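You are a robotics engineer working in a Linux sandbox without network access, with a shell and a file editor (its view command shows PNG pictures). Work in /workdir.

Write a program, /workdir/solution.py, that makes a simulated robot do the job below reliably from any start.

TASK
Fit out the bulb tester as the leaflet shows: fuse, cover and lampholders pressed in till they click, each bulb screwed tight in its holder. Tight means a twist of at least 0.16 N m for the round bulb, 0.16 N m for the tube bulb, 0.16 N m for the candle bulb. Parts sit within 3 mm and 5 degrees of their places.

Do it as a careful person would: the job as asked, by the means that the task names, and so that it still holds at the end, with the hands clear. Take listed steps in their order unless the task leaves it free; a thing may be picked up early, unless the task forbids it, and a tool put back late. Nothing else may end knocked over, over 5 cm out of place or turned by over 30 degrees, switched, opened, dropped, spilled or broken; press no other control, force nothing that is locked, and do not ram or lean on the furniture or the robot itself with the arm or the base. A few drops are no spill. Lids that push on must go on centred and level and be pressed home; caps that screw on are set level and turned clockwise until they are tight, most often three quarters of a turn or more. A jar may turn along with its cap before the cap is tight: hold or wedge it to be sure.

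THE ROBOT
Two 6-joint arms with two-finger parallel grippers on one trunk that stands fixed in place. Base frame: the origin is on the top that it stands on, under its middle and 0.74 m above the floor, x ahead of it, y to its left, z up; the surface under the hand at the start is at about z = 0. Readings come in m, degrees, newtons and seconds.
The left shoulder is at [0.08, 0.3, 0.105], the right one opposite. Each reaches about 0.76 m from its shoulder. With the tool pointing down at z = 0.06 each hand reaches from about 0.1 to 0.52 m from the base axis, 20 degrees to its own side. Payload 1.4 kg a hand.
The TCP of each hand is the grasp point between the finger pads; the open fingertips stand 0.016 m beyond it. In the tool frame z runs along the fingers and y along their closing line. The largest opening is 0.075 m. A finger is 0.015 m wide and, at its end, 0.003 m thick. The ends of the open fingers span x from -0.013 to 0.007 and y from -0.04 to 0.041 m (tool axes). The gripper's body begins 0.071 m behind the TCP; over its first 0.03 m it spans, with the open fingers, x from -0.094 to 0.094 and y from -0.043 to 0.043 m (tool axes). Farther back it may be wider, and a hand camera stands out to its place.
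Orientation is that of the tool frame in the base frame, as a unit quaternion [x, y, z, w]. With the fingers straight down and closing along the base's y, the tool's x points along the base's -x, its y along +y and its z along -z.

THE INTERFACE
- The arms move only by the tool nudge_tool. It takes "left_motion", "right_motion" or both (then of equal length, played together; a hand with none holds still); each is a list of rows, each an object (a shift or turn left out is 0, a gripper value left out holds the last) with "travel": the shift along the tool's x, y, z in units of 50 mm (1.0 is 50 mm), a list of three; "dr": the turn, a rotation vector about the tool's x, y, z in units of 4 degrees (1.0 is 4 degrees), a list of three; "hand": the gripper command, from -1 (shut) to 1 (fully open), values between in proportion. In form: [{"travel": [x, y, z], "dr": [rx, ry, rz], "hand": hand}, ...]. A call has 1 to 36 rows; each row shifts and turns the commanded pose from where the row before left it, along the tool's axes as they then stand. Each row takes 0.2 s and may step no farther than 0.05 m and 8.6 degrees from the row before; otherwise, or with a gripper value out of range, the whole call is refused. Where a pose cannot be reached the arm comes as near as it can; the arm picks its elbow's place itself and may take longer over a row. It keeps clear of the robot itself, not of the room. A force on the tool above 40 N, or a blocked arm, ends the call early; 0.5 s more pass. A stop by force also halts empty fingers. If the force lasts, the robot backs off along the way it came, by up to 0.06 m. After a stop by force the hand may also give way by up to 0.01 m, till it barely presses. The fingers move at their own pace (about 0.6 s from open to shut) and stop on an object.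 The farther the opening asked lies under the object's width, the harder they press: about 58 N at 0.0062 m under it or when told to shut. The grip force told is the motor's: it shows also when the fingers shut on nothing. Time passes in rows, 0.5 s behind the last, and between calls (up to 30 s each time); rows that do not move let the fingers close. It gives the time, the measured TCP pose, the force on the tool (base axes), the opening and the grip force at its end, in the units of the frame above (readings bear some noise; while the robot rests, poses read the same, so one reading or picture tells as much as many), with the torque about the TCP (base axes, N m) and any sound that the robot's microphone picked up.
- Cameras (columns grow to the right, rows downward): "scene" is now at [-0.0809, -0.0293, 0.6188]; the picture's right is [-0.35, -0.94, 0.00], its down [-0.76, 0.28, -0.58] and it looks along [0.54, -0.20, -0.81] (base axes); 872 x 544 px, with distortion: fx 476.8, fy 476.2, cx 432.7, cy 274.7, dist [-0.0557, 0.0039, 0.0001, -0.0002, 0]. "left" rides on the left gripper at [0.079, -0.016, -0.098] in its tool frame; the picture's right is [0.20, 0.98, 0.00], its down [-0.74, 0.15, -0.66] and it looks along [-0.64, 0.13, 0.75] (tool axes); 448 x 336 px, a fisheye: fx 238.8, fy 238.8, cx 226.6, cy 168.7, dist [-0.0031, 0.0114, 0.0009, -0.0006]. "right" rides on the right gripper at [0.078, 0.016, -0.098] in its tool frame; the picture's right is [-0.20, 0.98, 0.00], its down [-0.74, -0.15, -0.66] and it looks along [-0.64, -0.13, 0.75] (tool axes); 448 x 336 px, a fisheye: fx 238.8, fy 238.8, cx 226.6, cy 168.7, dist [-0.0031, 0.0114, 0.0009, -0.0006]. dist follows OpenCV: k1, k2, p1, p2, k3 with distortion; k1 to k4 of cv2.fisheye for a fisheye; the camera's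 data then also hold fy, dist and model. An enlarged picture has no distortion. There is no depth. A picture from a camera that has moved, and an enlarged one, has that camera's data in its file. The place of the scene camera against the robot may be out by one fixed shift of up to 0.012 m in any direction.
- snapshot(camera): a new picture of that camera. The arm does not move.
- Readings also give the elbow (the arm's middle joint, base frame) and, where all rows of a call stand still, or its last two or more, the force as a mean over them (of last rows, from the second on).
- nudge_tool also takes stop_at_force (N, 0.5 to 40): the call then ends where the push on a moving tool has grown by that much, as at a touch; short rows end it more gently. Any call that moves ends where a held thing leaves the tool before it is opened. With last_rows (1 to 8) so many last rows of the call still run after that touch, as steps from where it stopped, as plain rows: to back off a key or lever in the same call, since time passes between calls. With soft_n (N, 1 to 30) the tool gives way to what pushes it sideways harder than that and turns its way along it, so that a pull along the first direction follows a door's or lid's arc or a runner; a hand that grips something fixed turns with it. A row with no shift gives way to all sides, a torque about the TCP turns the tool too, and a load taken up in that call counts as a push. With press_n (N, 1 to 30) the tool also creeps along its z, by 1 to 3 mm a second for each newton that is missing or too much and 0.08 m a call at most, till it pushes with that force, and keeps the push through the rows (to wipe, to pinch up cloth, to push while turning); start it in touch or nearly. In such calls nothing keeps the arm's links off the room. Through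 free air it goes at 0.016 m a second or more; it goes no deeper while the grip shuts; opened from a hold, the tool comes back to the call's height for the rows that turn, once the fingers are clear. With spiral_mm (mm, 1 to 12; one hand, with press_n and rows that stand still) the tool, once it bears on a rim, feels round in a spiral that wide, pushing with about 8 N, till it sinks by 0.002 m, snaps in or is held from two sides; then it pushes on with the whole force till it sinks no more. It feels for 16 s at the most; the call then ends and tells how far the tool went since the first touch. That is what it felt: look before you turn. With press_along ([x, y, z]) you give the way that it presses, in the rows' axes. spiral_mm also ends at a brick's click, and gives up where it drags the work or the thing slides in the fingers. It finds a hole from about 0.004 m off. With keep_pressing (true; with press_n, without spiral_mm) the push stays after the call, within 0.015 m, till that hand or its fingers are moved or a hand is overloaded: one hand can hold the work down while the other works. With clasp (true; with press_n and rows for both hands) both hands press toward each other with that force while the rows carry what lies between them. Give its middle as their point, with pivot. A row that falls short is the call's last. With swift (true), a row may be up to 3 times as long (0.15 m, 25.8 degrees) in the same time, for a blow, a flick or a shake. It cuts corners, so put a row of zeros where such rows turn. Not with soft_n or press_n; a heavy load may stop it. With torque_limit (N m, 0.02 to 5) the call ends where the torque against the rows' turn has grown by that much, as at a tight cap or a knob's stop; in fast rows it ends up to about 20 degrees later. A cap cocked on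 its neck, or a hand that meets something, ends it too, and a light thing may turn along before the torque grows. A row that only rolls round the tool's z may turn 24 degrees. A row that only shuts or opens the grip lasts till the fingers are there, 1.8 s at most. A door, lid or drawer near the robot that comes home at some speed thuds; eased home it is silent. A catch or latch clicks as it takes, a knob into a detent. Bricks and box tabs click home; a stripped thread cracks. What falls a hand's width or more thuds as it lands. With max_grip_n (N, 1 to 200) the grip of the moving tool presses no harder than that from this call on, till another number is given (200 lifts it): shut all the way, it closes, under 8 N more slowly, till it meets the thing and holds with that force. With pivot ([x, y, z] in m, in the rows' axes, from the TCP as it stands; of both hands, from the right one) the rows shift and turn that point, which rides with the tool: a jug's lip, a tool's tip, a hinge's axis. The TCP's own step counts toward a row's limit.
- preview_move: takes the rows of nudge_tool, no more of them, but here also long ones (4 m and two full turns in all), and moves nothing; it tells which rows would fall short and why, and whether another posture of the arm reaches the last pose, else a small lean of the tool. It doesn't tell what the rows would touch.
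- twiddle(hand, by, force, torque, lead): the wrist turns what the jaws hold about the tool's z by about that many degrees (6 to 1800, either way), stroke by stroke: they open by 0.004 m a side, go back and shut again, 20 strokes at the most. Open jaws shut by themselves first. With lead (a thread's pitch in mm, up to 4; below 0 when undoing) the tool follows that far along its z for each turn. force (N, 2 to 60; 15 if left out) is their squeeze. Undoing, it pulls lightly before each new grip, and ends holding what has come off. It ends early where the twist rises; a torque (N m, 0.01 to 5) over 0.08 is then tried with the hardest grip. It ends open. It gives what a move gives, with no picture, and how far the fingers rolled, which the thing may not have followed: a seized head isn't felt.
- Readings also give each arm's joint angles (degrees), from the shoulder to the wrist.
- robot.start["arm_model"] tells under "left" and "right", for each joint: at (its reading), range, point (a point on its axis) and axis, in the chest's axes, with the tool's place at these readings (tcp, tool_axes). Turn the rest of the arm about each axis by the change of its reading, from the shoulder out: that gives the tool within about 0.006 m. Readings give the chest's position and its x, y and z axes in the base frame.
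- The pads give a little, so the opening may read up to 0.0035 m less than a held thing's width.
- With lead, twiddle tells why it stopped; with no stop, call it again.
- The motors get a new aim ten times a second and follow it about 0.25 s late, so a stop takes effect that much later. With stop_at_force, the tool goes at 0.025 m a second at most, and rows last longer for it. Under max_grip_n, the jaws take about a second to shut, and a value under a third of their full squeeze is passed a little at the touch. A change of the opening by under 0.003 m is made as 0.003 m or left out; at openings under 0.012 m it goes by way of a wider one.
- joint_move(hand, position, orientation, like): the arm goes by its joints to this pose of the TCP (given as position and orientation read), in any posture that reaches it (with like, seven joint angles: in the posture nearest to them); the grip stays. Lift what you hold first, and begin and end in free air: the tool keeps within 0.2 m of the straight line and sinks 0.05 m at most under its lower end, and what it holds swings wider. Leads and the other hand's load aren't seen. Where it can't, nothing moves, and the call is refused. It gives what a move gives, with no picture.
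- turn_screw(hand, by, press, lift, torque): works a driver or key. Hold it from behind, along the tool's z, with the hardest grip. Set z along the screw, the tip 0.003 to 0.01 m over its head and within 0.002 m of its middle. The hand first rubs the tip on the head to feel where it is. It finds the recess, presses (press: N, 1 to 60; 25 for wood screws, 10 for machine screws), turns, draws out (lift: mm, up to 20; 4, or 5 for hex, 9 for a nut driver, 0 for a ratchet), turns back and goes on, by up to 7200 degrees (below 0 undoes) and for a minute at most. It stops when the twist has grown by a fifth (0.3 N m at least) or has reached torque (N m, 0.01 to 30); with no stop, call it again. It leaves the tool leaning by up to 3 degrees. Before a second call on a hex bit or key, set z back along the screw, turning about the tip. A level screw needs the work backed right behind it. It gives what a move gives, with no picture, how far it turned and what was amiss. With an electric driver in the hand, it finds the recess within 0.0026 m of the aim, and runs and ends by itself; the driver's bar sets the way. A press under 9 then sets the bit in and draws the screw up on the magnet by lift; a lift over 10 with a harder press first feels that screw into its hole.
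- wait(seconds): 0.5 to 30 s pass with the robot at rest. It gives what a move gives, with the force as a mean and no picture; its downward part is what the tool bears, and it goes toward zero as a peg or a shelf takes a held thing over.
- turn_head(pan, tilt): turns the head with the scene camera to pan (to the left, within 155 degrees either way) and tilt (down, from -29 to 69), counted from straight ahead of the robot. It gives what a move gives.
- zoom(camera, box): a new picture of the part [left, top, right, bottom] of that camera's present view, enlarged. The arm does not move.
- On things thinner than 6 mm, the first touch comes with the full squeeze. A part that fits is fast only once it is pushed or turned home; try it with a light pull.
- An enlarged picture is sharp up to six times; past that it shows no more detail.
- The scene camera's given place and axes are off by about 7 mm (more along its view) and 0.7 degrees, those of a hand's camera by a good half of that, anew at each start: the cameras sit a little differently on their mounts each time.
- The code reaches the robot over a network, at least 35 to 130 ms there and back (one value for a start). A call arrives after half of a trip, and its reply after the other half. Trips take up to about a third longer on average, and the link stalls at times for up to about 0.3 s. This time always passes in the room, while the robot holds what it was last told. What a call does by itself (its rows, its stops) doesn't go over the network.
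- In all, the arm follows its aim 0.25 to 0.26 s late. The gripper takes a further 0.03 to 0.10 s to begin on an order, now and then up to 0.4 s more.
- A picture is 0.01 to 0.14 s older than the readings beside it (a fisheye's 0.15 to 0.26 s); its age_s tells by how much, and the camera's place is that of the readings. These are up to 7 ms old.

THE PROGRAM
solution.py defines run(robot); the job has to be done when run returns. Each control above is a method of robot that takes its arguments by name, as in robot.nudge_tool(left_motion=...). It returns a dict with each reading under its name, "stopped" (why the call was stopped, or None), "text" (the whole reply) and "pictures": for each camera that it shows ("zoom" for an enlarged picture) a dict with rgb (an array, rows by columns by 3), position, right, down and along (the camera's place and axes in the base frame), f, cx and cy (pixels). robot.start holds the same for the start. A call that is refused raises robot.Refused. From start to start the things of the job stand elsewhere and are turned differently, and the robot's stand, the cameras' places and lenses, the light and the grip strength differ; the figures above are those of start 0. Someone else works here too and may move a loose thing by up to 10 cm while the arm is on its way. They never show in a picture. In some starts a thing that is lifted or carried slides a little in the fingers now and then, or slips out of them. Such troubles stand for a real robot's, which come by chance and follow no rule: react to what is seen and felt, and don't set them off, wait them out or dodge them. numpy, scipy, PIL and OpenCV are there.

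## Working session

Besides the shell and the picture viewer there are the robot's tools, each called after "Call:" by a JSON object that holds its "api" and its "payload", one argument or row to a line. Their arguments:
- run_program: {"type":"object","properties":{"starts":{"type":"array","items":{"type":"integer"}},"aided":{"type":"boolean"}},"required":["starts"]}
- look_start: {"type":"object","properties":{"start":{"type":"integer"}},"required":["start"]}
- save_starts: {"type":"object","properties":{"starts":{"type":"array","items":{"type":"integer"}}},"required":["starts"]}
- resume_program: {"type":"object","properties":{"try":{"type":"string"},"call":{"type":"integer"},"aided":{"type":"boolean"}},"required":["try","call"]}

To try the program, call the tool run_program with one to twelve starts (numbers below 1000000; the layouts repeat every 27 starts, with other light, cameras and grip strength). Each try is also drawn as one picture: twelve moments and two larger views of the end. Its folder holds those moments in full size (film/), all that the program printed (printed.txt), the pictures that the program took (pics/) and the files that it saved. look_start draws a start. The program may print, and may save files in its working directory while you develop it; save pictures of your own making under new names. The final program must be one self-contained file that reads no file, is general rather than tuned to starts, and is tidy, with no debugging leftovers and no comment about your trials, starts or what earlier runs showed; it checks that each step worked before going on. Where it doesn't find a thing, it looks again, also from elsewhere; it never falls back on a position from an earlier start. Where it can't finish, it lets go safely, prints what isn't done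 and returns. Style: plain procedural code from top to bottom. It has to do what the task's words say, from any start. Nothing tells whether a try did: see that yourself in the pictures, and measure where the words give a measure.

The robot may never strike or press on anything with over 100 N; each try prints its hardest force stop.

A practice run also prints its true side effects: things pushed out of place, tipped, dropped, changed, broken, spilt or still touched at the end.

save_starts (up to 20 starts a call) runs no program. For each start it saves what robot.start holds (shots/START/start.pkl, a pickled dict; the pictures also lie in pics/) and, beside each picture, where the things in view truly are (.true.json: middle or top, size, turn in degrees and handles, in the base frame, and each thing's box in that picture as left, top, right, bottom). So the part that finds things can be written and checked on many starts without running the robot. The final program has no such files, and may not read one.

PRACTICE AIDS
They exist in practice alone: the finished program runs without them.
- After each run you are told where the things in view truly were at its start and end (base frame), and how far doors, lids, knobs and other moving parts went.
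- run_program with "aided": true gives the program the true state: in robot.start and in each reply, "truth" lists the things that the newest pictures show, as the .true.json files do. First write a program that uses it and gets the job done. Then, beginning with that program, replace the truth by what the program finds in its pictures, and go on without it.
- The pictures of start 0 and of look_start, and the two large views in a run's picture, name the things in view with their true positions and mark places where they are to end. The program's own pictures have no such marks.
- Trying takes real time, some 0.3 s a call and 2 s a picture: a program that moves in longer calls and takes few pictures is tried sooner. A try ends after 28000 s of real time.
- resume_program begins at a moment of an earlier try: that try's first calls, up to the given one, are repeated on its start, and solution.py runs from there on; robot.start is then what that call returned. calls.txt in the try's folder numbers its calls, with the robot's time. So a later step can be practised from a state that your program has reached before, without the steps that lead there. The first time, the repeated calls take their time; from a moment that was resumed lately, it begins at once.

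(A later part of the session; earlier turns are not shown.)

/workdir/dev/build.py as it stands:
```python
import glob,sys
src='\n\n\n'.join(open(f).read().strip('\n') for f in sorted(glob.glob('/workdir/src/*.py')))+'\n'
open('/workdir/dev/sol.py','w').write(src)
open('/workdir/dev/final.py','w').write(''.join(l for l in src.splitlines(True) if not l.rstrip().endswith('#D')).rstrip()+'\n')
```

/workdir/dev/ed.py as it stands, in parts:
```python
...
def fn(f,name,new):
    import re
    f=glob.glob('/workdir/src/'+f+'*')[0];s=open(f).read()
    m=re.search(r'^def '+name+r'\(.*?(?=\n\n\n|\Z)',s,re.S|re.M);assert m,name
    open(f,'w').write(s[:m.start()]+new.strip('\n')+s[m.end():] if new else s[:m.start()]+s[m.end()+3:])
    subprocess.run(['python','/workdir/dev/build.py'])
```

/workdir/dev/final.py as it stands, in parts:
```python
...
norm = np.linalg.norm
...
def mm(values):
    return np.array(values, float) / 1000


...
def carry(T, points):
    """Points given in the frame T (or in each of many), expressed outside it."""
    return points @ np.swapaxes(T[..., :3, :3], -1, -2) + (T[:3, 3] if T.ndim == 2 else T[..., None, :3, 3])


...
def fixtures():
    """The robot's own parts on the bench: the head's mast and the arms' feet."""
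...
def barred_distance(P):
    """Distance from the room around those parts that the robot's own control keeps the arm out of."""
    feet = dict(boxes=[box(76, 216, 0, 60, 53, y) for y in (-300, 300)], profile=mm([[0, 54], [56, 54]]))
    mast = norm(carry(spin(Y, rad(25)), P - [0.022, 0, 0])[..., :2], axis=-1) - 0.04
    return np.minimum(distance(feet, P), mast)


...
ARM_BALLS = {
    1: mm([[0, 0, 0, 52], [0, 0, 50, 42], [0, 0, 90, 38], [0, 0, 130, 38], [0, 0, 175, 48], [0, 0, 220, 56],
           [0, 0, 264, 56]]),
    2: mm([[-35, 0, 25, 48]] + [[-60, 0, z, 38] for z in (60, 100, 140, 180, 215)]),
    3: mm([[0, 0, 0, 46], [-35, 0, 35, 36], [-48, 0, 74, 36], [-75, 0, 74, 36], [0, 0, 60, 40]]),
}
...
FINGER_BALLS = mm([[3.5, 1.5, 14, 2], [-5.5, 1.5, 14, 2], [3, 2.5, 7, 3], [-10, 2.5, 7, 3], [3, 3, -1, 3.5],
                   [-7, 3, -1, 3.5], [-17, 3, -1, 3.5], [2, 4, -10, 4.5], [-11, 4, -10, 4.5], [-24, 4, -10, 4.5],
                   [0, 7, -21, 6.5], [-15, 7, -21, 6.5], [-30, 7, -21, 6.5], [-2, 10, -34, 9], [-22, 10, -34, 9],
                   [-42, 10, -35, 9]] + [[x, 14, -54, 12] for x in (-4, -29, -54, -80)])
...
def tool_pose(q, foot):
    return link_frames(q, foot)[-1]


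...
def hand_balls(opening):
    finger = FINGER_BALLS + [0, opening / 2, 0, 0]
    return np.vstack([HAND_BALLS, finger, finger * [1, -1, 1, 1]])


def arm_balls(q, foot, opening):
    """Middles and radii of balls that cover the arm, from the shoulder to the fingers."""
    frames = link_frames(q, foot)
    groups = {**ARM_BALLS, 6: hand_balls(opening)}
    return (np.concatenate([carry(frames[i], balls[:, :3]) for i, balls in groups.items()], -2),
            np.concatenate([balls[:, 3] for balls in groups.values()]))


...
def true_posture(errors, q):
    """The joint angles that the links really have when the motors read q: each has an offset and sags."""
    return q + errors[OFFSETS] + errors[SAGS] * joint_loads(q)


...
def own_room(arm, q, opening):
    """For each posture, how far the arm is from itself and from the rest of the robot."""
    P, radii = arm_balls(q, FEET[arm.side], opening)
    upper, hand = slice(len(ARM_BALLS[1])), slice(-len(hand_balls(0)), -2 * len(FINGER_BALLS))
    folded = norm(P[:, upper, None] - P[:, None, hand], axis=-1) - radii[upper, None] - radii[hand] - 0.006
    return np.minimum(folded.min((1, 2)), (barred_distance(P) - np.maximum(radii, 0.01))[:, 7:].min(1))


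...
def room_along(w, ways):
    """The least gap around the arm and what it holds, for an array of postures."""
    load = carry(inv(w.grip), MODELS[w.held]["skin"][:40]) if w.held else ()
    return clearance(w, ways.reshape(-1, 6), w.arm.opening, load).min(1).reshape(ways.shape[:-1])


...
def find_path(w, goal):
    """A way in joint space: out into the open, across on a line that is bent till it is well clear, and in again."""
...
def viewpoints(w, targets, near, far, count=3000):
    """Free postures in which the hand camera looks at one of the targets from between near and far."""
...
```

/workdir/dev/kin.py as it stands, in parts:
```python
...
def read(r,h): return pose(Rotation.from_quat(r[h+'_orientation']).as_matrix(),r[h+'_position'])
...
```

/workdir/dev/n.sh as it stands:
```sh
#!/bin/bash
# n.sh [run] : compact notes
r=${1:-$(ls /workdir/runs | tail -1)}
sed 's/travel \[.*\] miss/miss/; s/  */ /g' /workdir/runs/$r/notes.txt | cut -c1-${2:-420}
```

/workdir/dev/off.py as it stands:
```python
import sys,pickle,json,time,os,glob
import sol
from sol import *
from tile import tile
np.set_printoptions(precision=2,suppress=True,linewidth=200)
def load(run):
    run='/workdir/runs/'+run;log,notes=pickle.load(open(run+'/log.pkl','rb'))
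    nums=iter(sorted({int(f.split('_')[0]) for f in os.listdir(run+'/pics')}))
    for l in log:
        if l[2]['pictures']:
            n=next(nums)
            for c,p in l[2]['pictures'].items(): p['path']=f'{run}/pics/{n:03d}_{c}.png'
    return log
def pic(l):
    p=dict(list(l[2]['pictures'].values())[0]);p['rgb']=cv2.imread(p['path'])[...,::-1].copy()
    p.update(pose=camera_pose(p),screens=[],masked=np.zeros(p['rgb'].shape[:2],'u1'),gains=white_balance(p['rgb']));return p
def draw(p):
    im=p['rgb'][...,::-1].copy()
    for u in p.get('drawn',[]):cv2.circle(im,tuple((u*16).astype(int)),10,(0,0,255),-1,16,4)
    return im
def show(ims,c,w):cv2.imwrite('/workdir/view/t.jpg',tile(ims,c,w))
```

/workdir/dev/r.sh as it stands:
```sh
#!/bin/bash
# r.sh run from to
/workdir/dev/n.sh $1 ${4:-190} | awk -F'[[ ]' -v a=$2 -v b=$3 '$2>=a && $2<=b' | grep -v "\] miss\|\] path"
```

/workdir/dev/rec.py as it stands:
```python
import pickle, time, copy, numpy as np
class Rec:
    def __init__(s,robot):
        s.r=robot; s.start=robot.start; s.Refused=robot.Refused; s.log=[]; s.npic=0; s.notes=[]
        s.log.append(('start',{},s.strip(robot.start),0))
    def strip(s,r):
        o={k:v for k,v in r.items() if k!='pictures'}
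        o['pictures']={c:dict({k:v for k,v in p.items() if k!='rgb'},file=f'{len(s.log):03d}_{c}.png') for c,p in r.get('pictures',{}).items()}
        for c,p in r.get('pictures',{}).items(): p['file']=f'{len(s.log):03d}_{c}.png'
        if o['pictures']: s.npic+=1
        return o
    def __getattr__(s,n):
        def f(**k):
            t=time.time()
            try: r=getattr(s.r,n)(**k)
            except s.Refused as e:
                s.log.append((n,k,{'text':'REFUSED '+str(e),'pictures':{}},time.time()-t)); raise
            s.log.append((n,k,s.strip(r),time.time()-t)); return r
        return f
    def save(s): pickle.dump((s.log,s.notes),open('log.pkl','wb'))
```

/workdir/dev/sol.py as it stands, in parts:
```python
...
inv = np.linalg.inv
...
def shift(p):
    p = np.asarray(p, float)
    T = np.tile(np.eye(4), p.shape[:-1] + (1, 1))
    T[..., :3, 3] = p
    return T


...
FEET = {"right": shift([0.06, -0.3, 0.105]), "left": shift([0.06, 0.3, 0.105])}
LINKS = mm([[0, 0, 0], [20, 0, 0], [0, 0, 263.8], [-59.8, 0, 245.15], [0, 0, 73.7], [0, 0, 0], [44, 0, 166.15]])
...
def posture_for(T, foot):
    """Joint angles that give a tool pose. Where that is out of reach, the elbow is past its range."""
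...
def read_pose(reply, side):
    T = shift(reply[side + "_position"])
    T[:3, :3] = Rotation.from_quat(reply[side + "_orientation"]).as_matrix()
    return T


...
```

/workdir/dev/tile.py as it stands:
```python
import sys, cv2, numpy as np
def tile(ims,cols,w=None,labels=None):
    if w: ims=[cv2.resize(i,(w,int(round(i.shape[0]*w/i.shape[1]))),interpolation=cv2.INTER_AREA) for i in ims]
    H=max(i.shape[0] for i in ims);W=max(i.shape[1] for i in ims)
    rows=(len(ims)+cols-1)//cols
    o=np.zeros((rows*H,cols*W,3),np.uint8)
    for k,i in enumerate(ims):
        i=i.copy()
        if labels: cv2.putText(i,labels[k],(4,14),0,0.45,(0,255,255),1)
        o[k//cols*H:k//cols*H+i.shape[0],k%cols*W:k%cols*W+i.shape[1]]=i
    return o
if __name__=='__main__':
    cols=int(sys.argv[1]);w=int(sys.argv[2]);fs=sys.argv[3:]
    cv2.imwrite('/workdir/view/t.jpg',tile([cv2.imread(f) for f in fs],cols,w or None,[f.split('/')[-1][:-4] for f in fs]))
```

```bash
cd /workdir/dev && cat ../src/h_main.py; cat run.py; cat full.py | head -40
```

```text
# ---------------------------------------------------------------- the job

def attempt(w, step, *arguments):
    """Does a step and tells whether it worked."""
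    try:
        step(w, *arguments)
    except Exception as trouble:
        print("Setback:", trouble)
        import traceback; note("SETBACK", step.__name__, trouble if isinstance(trouble, Setback) else "CRASH " + traceback.format_exc())  #D
        return False
    return True


def put_away(w, part):
    """Leaves the held part in its place if it is there, else on the bench."""
    relax(w)
    if in_place(w, part, held_pose(w)):
        let_go(w, w.arm.opening + 0.012)
    else:
        attempt(w, slide, raised(w.arm.tool, 0.015))
        set_down(w, part)
        del w.things[part.name]


def back_off(w, part=None):
    """Gets the hand empty and clear after a setback."""
    for _ in range(3):
        if w.held:
            attempt(w, put_away, part)
    w.held = None
    relax(w)
    set_jaws(w, w.arm.opening + 0.012)
    if clearance(w, w.arm.q[None], w.arm.opening).min() < 0.03:
        if not attempt(w, slide, raised(w.arm.tool @ BACK, 0.003)):
            slide(w, raised(w.arm.tool, 0.03))


def get_ready(w):
    first_look(w)
    go(w, OUT_OF_SIGHT)
    survey(w)
    compare(w)  #D
    gauge_arm(w)
    for name in SEARCH_ORDER:
        if name not in w.things:
            attempt(w, search_by_hand, name)
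            compare(w)  #D


def locate(w, part):
    """Looks for a part in its place, on the bench, then for all loose things anew, and at last with the hand."""
    go(w, OUT_OF_SIGHT)
    seen = inspect(w, "scene", part.name, raised(goal_pose(w, part), part.seat))
    if seen is not None:
        w.things[part.name] = seen
    survey(w)
    if part.name not in w.things:
        loose = {name: w.things.pop(name) for name in SEARCH_ORDER if name in w.things and name not in w.done}
        survey(w)
        w.things = {**loose, **w.things}
    if part.name not in w.things:
        search_by_hand(w, part.name)
    compare(w)  #D
    if part.name not in w.things:
        raise Setback("can't find the " + part.name)


def fit_part(w, part):
    set_trim(w, np.eye(4))
    if part.name not in w.things:
        locate(w, part)
    if part.mate == "tester":
        click_in(w, part)
    else:
        screw_in(w, part)
    w.things[part.name] = goal_pose(w, part)
    w.done.append(part.name)
    w.tried, w.heard = [], ""
    note("DONE", part.name)  #D


def persevere(w, tries, step, *arguments):
    for _ in range(tries):
        save(w)  #D
        if attempt(w, step, *arguments):
            return True
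        attempt(w, back_off, *arguments)
    return False


def run(robot):
    w = new_world(robot)
    if persevere(w, 3, get_ready):
        for part in PARTS:
            if not persevere(w, 12, fit_part, part):
                break
    attempt(w, go, PARKED)
    left = [part.name for part in PARTS if part.name not in w.done]
    print("Not done: " + ", ".join(left) if left else "The tester is fitted out.")
import sys,os,time,pickle,traceback
os.environ['OMP_NUM_THREADS']='1'
import numpy as np, cv2
import sol
from rec import Rec
np.set_printoptions(precision=2,suppress=True,linewidth=220)
def wrap(main):
    def run(robot):
        R=Rec(robot);f=open('notes.txt','w');t0=time.time();R.t=0
        def note(*a):
            ts=[l[2]['time_s'] for l in R.log[-30:] if 'time_s' in l[2]]
            print(f'[{len(R.log)-1} {ts[-1] if ts else 0:.0f}s r{time.time()-t0:.0f}]',*[f'{x:.3g}' if isinstance(x,(float,np.floating)) else x for x in a],file=f,flush=True)
        os.makedirs('fit',exist_ok=True);cnt=[0]
        def shown(p,label):
            im=p['rgb'][...,::-1].copy()
            cv2.drawContours(im,cv2.findContours(p['masked'],1,1)[0],-1,(255,0,255))
            for u in p.get('drawn',[]):cv2.circle(im,tuple((u*16).astype(int)),10,(0,0,255),-1,16,4)
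            cv2.putText(im,label,(4,im.shape[0]-8),0,0.5,(0,255,255),1);cnt[0]+=1
            cv2.imwrite(f'fit/{len(R.log)-1:03d}_{cnt[0]:03d}_{label.split()[0]}.jpg',im,[1,88])
        sol.note=note;sol.shown=shown;sol.compare=compare;sol.save=lambda w:save(w,str(len(R.log)-1))
        try: main(R)
        except Exception: note(traceback.format_exc());print(traceback.format_exc()[-700:])
        finally: R.save()
    return run
def save(w,name):
    d={k:v for k,v in vars(w).items() if k not in('robot','fixtures')}
    d['views']={c:{k:v for k,v in p.items() if k not in('maps','screens')} for c,p in d['views'].items()}
    pickle.dump(d,open(f'state_{name}.pkl','wb'));sol.note('SAVED',name)
def restore(robot,path):
    w=sol.SimpleNamespace(**pickle.load(open('/workdir/runs/'+path,'rb')),robot=robot,fixtures=sol.fixtures())
    w.heard='';w.done=getattr(w,'done',[]);sol.take_readings(w,robot.wait(seconds=0.5))
    for a in (w.arm,w.idle):a.aim=a.read if not hasattr(a,'aim') or abs(a.aim-a.read).max()>.1 else a.aim
    return w
def truth(robot):
    t={}
    for l in robot.log:
        for x in l[2].get('truth') or []: t[x['name']]=x
    return t
def compare(w):
    t=truth(w.robot);S=sol.FEET['right']@sol.inv(w.arm.foot)
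    sol.note('vs truth',*[f"{n[:3]}{n.split()[-1][:2]} "+(str(((sol.carry(w.things[n],sol.MODELS[n]['middle'])-t[n]['centre'])*1000).round().astype(int)) if n in w.things else 'MISSING') for n in t])
def where(w,part,tag=''):
    g=sol.goal_pose(w,part);T=w.arm.tool@sol.inv(w.grip);d=sol.gap(g,sol.nearest_twin(part,T,g));R=w.things['tester'][:3,:3]
    sol.note('  AT',tag,d[:3]@R*1000,np.degrees(d[3:]@R),'F',np.array(w.reply['right_force']),[t['centre'] for t in w.reply.get('truth') or [] if t['name']==part.name])
def true(w,part):
    p=sol.look(w,'scene',sol.around(part.name,sol.goal_pose(w,part),.02));sol.shown(p,'true');t=truth(w.robot)[part.name];sol.note('  TRUE',t['centre'],t['tilt'],t['yaw'])
import sys; sys.path.insert(0,'/workdir/dev')
from run import wrap
import sol
run=wrap(sol.run)
```

```bash
cd /workdir/dev && OMP_NUM_THREADS=1 python3 - <<'E'
from off import *
import numpy as np
import sol as S
L=load('060_start198')
for i in range(64,93):
    n,a,r,t=L[i]
    if 'right_position' not in r: continue
    T=S.read_pose(r,'right'); q=np.degrees(S.posture_for(T,S.FEET['right']))
    j=np.array(r['right_joint angles']); j=np.r_[j[0],j[1],j[3],j[4],j[5]-90,j[6]]
    W=(S.inv(S.FEET['right'])@T@S.shift(-S.LINKS[6]))[:3,3]
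    txt=[x for x in r['text'].splitlines() if not x.startswith(('left_','right_','time','chest','head'))]
    print(i,n,q.round(0),j.round(0),'rad %.0f'%(1000*np.hypot(*W[:2])),' '.join(txt)[:200])
E
```

```text
67 nudge_tool [  -0.  -59.  153.   38.    6. -107.] [  -0.  -59.  153.   38.    6. -107.] rad 98 right joints allow a turn about the tool's z of: [250.0, -10.0]
71 nudge_tool [ 177.  -43.  124.  168.   24. -178.] [ -5. -70. 121.  60. -26.   2.] rad 5 right hand out of reach, approached as far as the arm can: row 21 (row 21: the arm can't take that pose from this posture; short by 0.009 m and 3.0 degrees) right joints allow a turn about the tool's 
72 nudge_tool [ 169.  -43.  120.  143.   22. -157.] [-10. -66. 118.  88. -21.  24.] rad 19 right hand out of reach, approached as far as the arm can: row 8 (row 8: joint 4 at its end (1 is at the shoulder); short by 0.008 m and 3.0 degrees) right joints allow a turn about the tool's z of: [
73 nudge_tool [ 174.  -43.  121.  143.   19. -152.] [ -6. -66. 118.  88. -19.  28.] rad 19 right hand out of reach, approached as far as the arm can: row 2 (row 2: joint 4 at its end (1 is at the shoulder); short by 0.01 m and 5.0 degrees) right joints allow a turn about the tool's z of: [5
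74 nudge_tool [ 174.  -43.  121.  143.   19. -152.] [ -6. -66. 118.  88. -19.  28.] rad 19 right joints allow a turn about the tool's z of: [50.0, 0.0]
75 nudge_tool [ 174.  -43.  121.  143.   19. -152.] [ -6. -66. 118.  88. -19.  28.] rad 19 right joints allow a turn about the tool's z of: [50.0, 0.0]
76 nudge_tool [-172.  -40.  118.  146.    9. -142.] [  8. -66. 115.  87.  -9.  38.] rad 26 right hand out of reach, approached as far as the arm can: row 3 (row 3: joint 4 at its end (1 is at the shoulder); short by 0.014 m and 0.0 degrees) right joints allow a turn about the tool's z of: [
77 turn_head [-172.  -40.  118.  146.    9. -142.] [  8. -67. 115.  87.  -9.  38.] rad 27 
80 nudge_tool [-172.  -40.  118.  146.    9. -142.] [  8. -67. 115.  87.  -9.  38.] rad 27 left joints allow a turn about the tool's z of: [110.0, -110.0]
81 nudge_tool [-170.  -40.  118.  146.    8. -140.] [ 10. -67. 115.  87.  -8.  40.] rad 27 right hand out of reach, approached as far as the arm can: row 1 (row 1: joint 4 at its end (1 is at the shoulder); short by 0.004 m and 1.0 degrees) right joints allow a turn about the tool's z of: [
82 nudge_tool [-167.  -40.  118.  146.    5. -137.] [ 13. -67. 115.  88.  -6.  43.] rad 27 right hand out of reach, approached as far as the arm can: row 1 (row 1: joint 4 at its end (1 is at the shoulder); short by 0.006 m and 1.0 degrees) right joints allow a turn about the tool's z of: [
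83 nudge_tool [-168.  -40.  118.  146.    6. -138.] [ 13. -67. 115.  88.  -5.  43.] rad 27 right joints allow a turn about the tool's z of: [10.0, 0.0]
84 nudge_tool [-168.  -40.  118.  146.    6. -138.] [ 13. -67. 115.  88.  -5.  43.] rad 27 right joints allow a turn about the tool's z of: [10.0, 0.0]
85 nudge_tool [-167.  -40.  118.  146.    5. -137.] [ 13. -67. 115.  88.  -5.  43.] rad 27 right hand out of reach, approached as far as the arm can: row 1 (row 1: joint 4 at its end (1 is at the shoulder); short by 0.003 m and 0.0 degrees) right joints allow a turn about the tool's z of: [
86 turn_head [-167.  -40.  118.  146.    5. -137.] [ 13. -67. 115.  88.  -5.  43.] rad 27 
89 nudge_tool [-168.  -40.  118.  146.    6. -138.] [ 13. -67. 115.  88.  -5.  43.] rad 27 left joints allow a turn about the tool's z of: [110.0, -100.0]
90 nudge_tool [-166.  -40.  118.  146.    5. -137.] [ 15. -67. 115.  87.  -4.  44.] rad 27 right joints allow a turn about the tool's z of: [10.0, 0.0]
91 nudge_tool [-166.  -40.  118.  146.    5. -137.] [ 15. -67. 115.  87.  -4.  44.] rad 27 right joints allow a turn about the tool's z of: [10.0, 0.0]
92 nudge_tool [-165.  -40.  118.  146.    4. -136.] [ 15. -67. 115.  87.  -4.  44.] rad 27 right hand out of reach, approached as far as the arm can: row 2 (row 2: joint 4 at its end (1 is at the shoulder); short by 0.011 m and 0.0 degrees) right joints allow a turn about the tool's z of: [
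```

```bash
cd /workdir/dev && cat > /tmp/rad.py <<'E'
import sys; sys.path.insert(0,'/workdir/dev')
import pickle,glob,numpy as np
import sol as S
from scipy.spatial.transform import Rotation as R
out=[]
for f in sorted(glob.glob('/workdir/runs/0[56]*/log.pkl')):
    try: log,_=pickle.load(open(f,'rb'))
    except Exception as e: continue
    last=None;best=(1,None)
    for i,(n,a,r,t) in enumerate(log):
        if n=='nudge_tool' and last is not None and 'right_motion' in a and len(a['right_motion'])>5:
            T=S.read_pose(last,'right')
            for row in a['right_motion']:
                D=np.eye(4);D[:3,3]=np.array(row.get('travel',[0,0,0]))*.05;D[:3,:3]=R.from_rotvec(np.radians(4)*np.array(row.get('dr',[0,0,0]))).as_matrix()
                T=T@D;W=(S.inv(S.FEET['right'])@T@S.shift(-S.LINKS[6]))[:3,3];rr=np.hypot(*W[:2])
                if rr<best[0]:best=(rr,i,'reach' in r['text'])
        if 'right_position' in r:last=r
    out.append((best[0],f.split('/')[3],best[1:]))
out.sort();print(len(out))
for o in out[:14]:print('%.0f'%(o[0]*1000),o[1],o[2])
E
OMP_NUM_THREADS=1 python3 /tmp/rad.py
```

```text
37
3 060_start198 (71, True)
52 051_start306 (86, False)
86 058_start183 (410, False)
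91 058_start182 (172, False)
94 051_start326 (105, False)
97 057_start93 (68, False)
100 058_start188 (446, False)
101 058_start180 (467, False)
102 057_start390 (73, False)
102 057_start147 (48, False)
102 051_start355 (82, False)
107 058_start187 (366, False)
107 058_start185 (303, False)
108 058_start184 (330, False)
```

```bash
cd /workdir/dev && cat ed.py | head -30; grep -n "own_room" ../src/*.py; cat > /tmp/e1.py <<'E'
import sys; sys.path.insert(0,'/workdir/dev')
from ed import *
fn('d','own_room','''def own_room(arm, q, opening):
    """For each posture, how far the arm is from itself and from the rest of the robot.

    The wrist also has to stay ahead of the axis of the foot: across it, a tool pose no longer tells the posture.
    """
    P, radii = arm_balls(q, FEET[arm.side], opening)
    upper, hand = slice(len(ARM_BALLS[1])), slice(-len(hand_balls(0)), -2 * len(FINGER_BALLS))
    folded = norm(P[:, upper, None] - P[:, None, hand], axis=-1) - radii[upper, None] - radii[hand] - 0.006
    wrist = P[:, hand.start] - FEET[arm.side][:3, 3]
    ahead = wrist[:, X] * np.cos(q[:, 0]) + wrist[:, Y] * np.sin(q[:, 0]) - 0.04
    return np.min([folded.min((1, 2)), (barred_distance(P) - np.maximum(radii, 0.01))[:, 7:].min(1), ahead], 0)
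''')
E
python3 /tmp/e1.py; grep -n -A14 "^def own_room" final.py
```

```text
import subprocess,glob
def sub(f,a,b):
    f=glob.glob('/workdir/src/'+f+'*')[0]
    s=open(f).read();assert s.count(a)==1,(f,a,s.count(a));open(f,'w').write(s.replace(a,b))
    subprocess.run(['python','/workdir/dev/build.py'])
def fn(f,name,new):
    import re
    f=glob.glob('/workdir/src/'+f+'*')[0];s=open(f).read()
    m=re.search(r'^def '+name+r'\(.*?(?=\n\n\n|\Z)',s,re.S|re.M);assert m,name
    open(f,'w').write(s[:m.start()]+new.strip('\n')+s[m.end():] if new else s[:m.start()]+s[m.end()+3:])
    subprocess.run(['python','/workdir/dev/build.py'])
../src/d_motion.py:161:def own_room(arm, q, opening):
../src/d_motion.py:178:    robot_room = np.minimum(truly.min(1) - 0.006, own_room(arm, q - arm.errors[OFFSETS], opening))
../src/g_handling.py:231:        free = joint_room(arm, arm.q + bends) > 0 and own_room(arm, arm.read[None] + bends, arm.opening)[0] > 0
852:def own_room(arm, q, opening):
853-    """For each posture, how far the arm is from itself and from the rest of the robot.
854-
855-    The wrist also has to stay ahead of the axis of the foot: across it, a tool pose no longer tells the posture.
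856-    """
857-    P, radii = arm_balls(q, FEET[arm.side], opening)
858-    upper, hand = slice(len(ARM_BALLS[1])), slice(-len(hand_balls(0)), -2 * len(FINGER_BALLS))
859-    folded = norm(P[:, upper, None] - P[:, None, hand], axis=-1) - radii[upper, None] - radii[hand] - 0.006
860-    wrist = P[:, hand.start] - FEET[arm.side][:3, 3]
861-    ahead = wrist[:, X] * np.cos(q[:, 0]) + wrist[:, Y] * np.sin(q[:, 0]) - 0.04
862-    return np.min([folded.min((1, 2)), (barred_distance(P) - np.maximum(radii, 0.01))[:, 7:].min(1), ahead], 0)
863-
864-
865-def clearance(w, q, opening, load=(), skip=()):
866-    """For each posture, the least gap around the arm, and that around the fingers and the points they carry.
```

```bash
cd /workdir/dev && cat > /tmp/paths.py <<'E'
import sys; sys.path.insert(0,'/workdir/dev')
import pickle,numpy as np,time,importlib.util
from scipy.spatial.distance import cdist
spec=importlib.util.spec_from_file_location('S',sys.argv[1]);S=importlib.util.module_from_spec(spec);spec.loader.exec_module(S)
import glob
def ahead(q):
    W=(S.tool_pose(q,np.eye(4))@S.shift(-S.LINKS[6]))[...,:3,3];return W[...,0]*np.cos(q[...,0])+W[...,1]*np.sin(q[...,0])
files=['/workdir/runs/060_start198/state_76.pkl']*3+[sorted(glob.glob(d+'/state_*.pkl'),key=lambda f:int(f.split('_')[-1][:-4]))[1] for d in sorted(glob.glob('/workdir/runs/058_*'))]
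tot=[];fails=0;t0=time.time()
for f in files:
    w=S.SimpleNamespace(**pickle.load(open(f,'rb')),robot=None,fixtures=S.fixtures());arm=w.arm
    opts=S.viewpoints(w,S.carry(w.things["tester"],S.mm([[x,0,30] for x in range(-100,101,20)])),0.18,0.28)
    chosen=[opts[np.linalg.norm(opts[:,4:],axis=1).argmin()]]
    for _ in range(11):chosen.append(opts[cdist(opts,chosen,w=[4,2,2,1,1.5,0.4]).min(1).argmax()])
    arm.q=S.OUT_OF_SIGHT;m=[]
    for c in range(12):
        g=chosen.pop(cdist([arm.q],chosen).argmin() if c else 0)
        try: m.append(ahead(S.find_path(w,g)).min())
        except S.Setback: fails+=1
        arm.q=g
    tot+=m;print(f.split('/')[3],len(opts),'min viewpoint %.0f'%(1000*ahead(opts).min()),'min path %.0f'%(1000*min(m)))
print(np.sort(np.array(tot)*1000)[:8].round(),len(tot),'fails',fails,'%.0fs'%(time.time()-t0))
E
(OMP_NUM_THREADS=1 python3 /tmp/paths.py versions/final_059.py > /tmp/p_old.txt 2>&1 &); OMP_NUM_THREADS=1 timeout 550 python3 /tmp/paths.py final.py > /tmp/p_new.txt 2>&1; sleep 5; paste /tmp/p_old.txt /tmp/p_new.txt
```

```text
060_start198 445 min viewpoint 80 min path 95	060_start198 445 min viewpoint 80 min path 95
060_start198 441 min viewpoint 93 min path 93	060_start198 441 min viewpoint 93 min path 93
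060_start198 462 min viewpoint 93 min path 93	060_start198 462 min viewpoint 93 min path 93
058_start175 438 min viewpoint 103 min path 103	058_start175 438 min viewpoint 103 min path 103
058_start176 347 min viewpoint 114 min path 114	058_start176 347 min viewpoint 114 min path 114
058_start177 368 min viewpoint 131 min path 131	058_start177 368 min viewpoint 131 min path 131
058_start179 369 min viewpoint 137 min path 137	058_start179 369 min viewpoint 137 min path 137
058_start180 422 min viewpoint 108 min path 155	058_start180 422 min viewpoint 108 min path 155
058_start182 364 min viewpoint 130 min path 136	058_start182 364 min viewpoint 130 min path 136
058_start183 364 min viewpoint 129 min path 129	058_start183 364 min viewpoint 129 min path 129
058_start184 338 min viewpoint 166 min path 166	058_start184 338 min viewpoint 166 min path 166
058_start185 485 min viewpoint 109 min path 109	058_start185 485 min viewpoint 109 min path 109
058_start186 327 min viewpoint 116 min path 116	058_start186 327 min viewpoint 116 min path 116
058_start187 355 min viewpoint 123 min path 142	058_start187 355 min viewpoint 123 min path 142
058_start188 334 min viewpoint 151 min path 151	058_start188 334 min viewpoint 151 min path 151
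[ 93.  93.  93.  93.  95.  95. 103. 103.] 180 fails 0 16s	[ 93.  93.  93.  93.  95.  95. 103. 103.] 180 fails 0 15s
```

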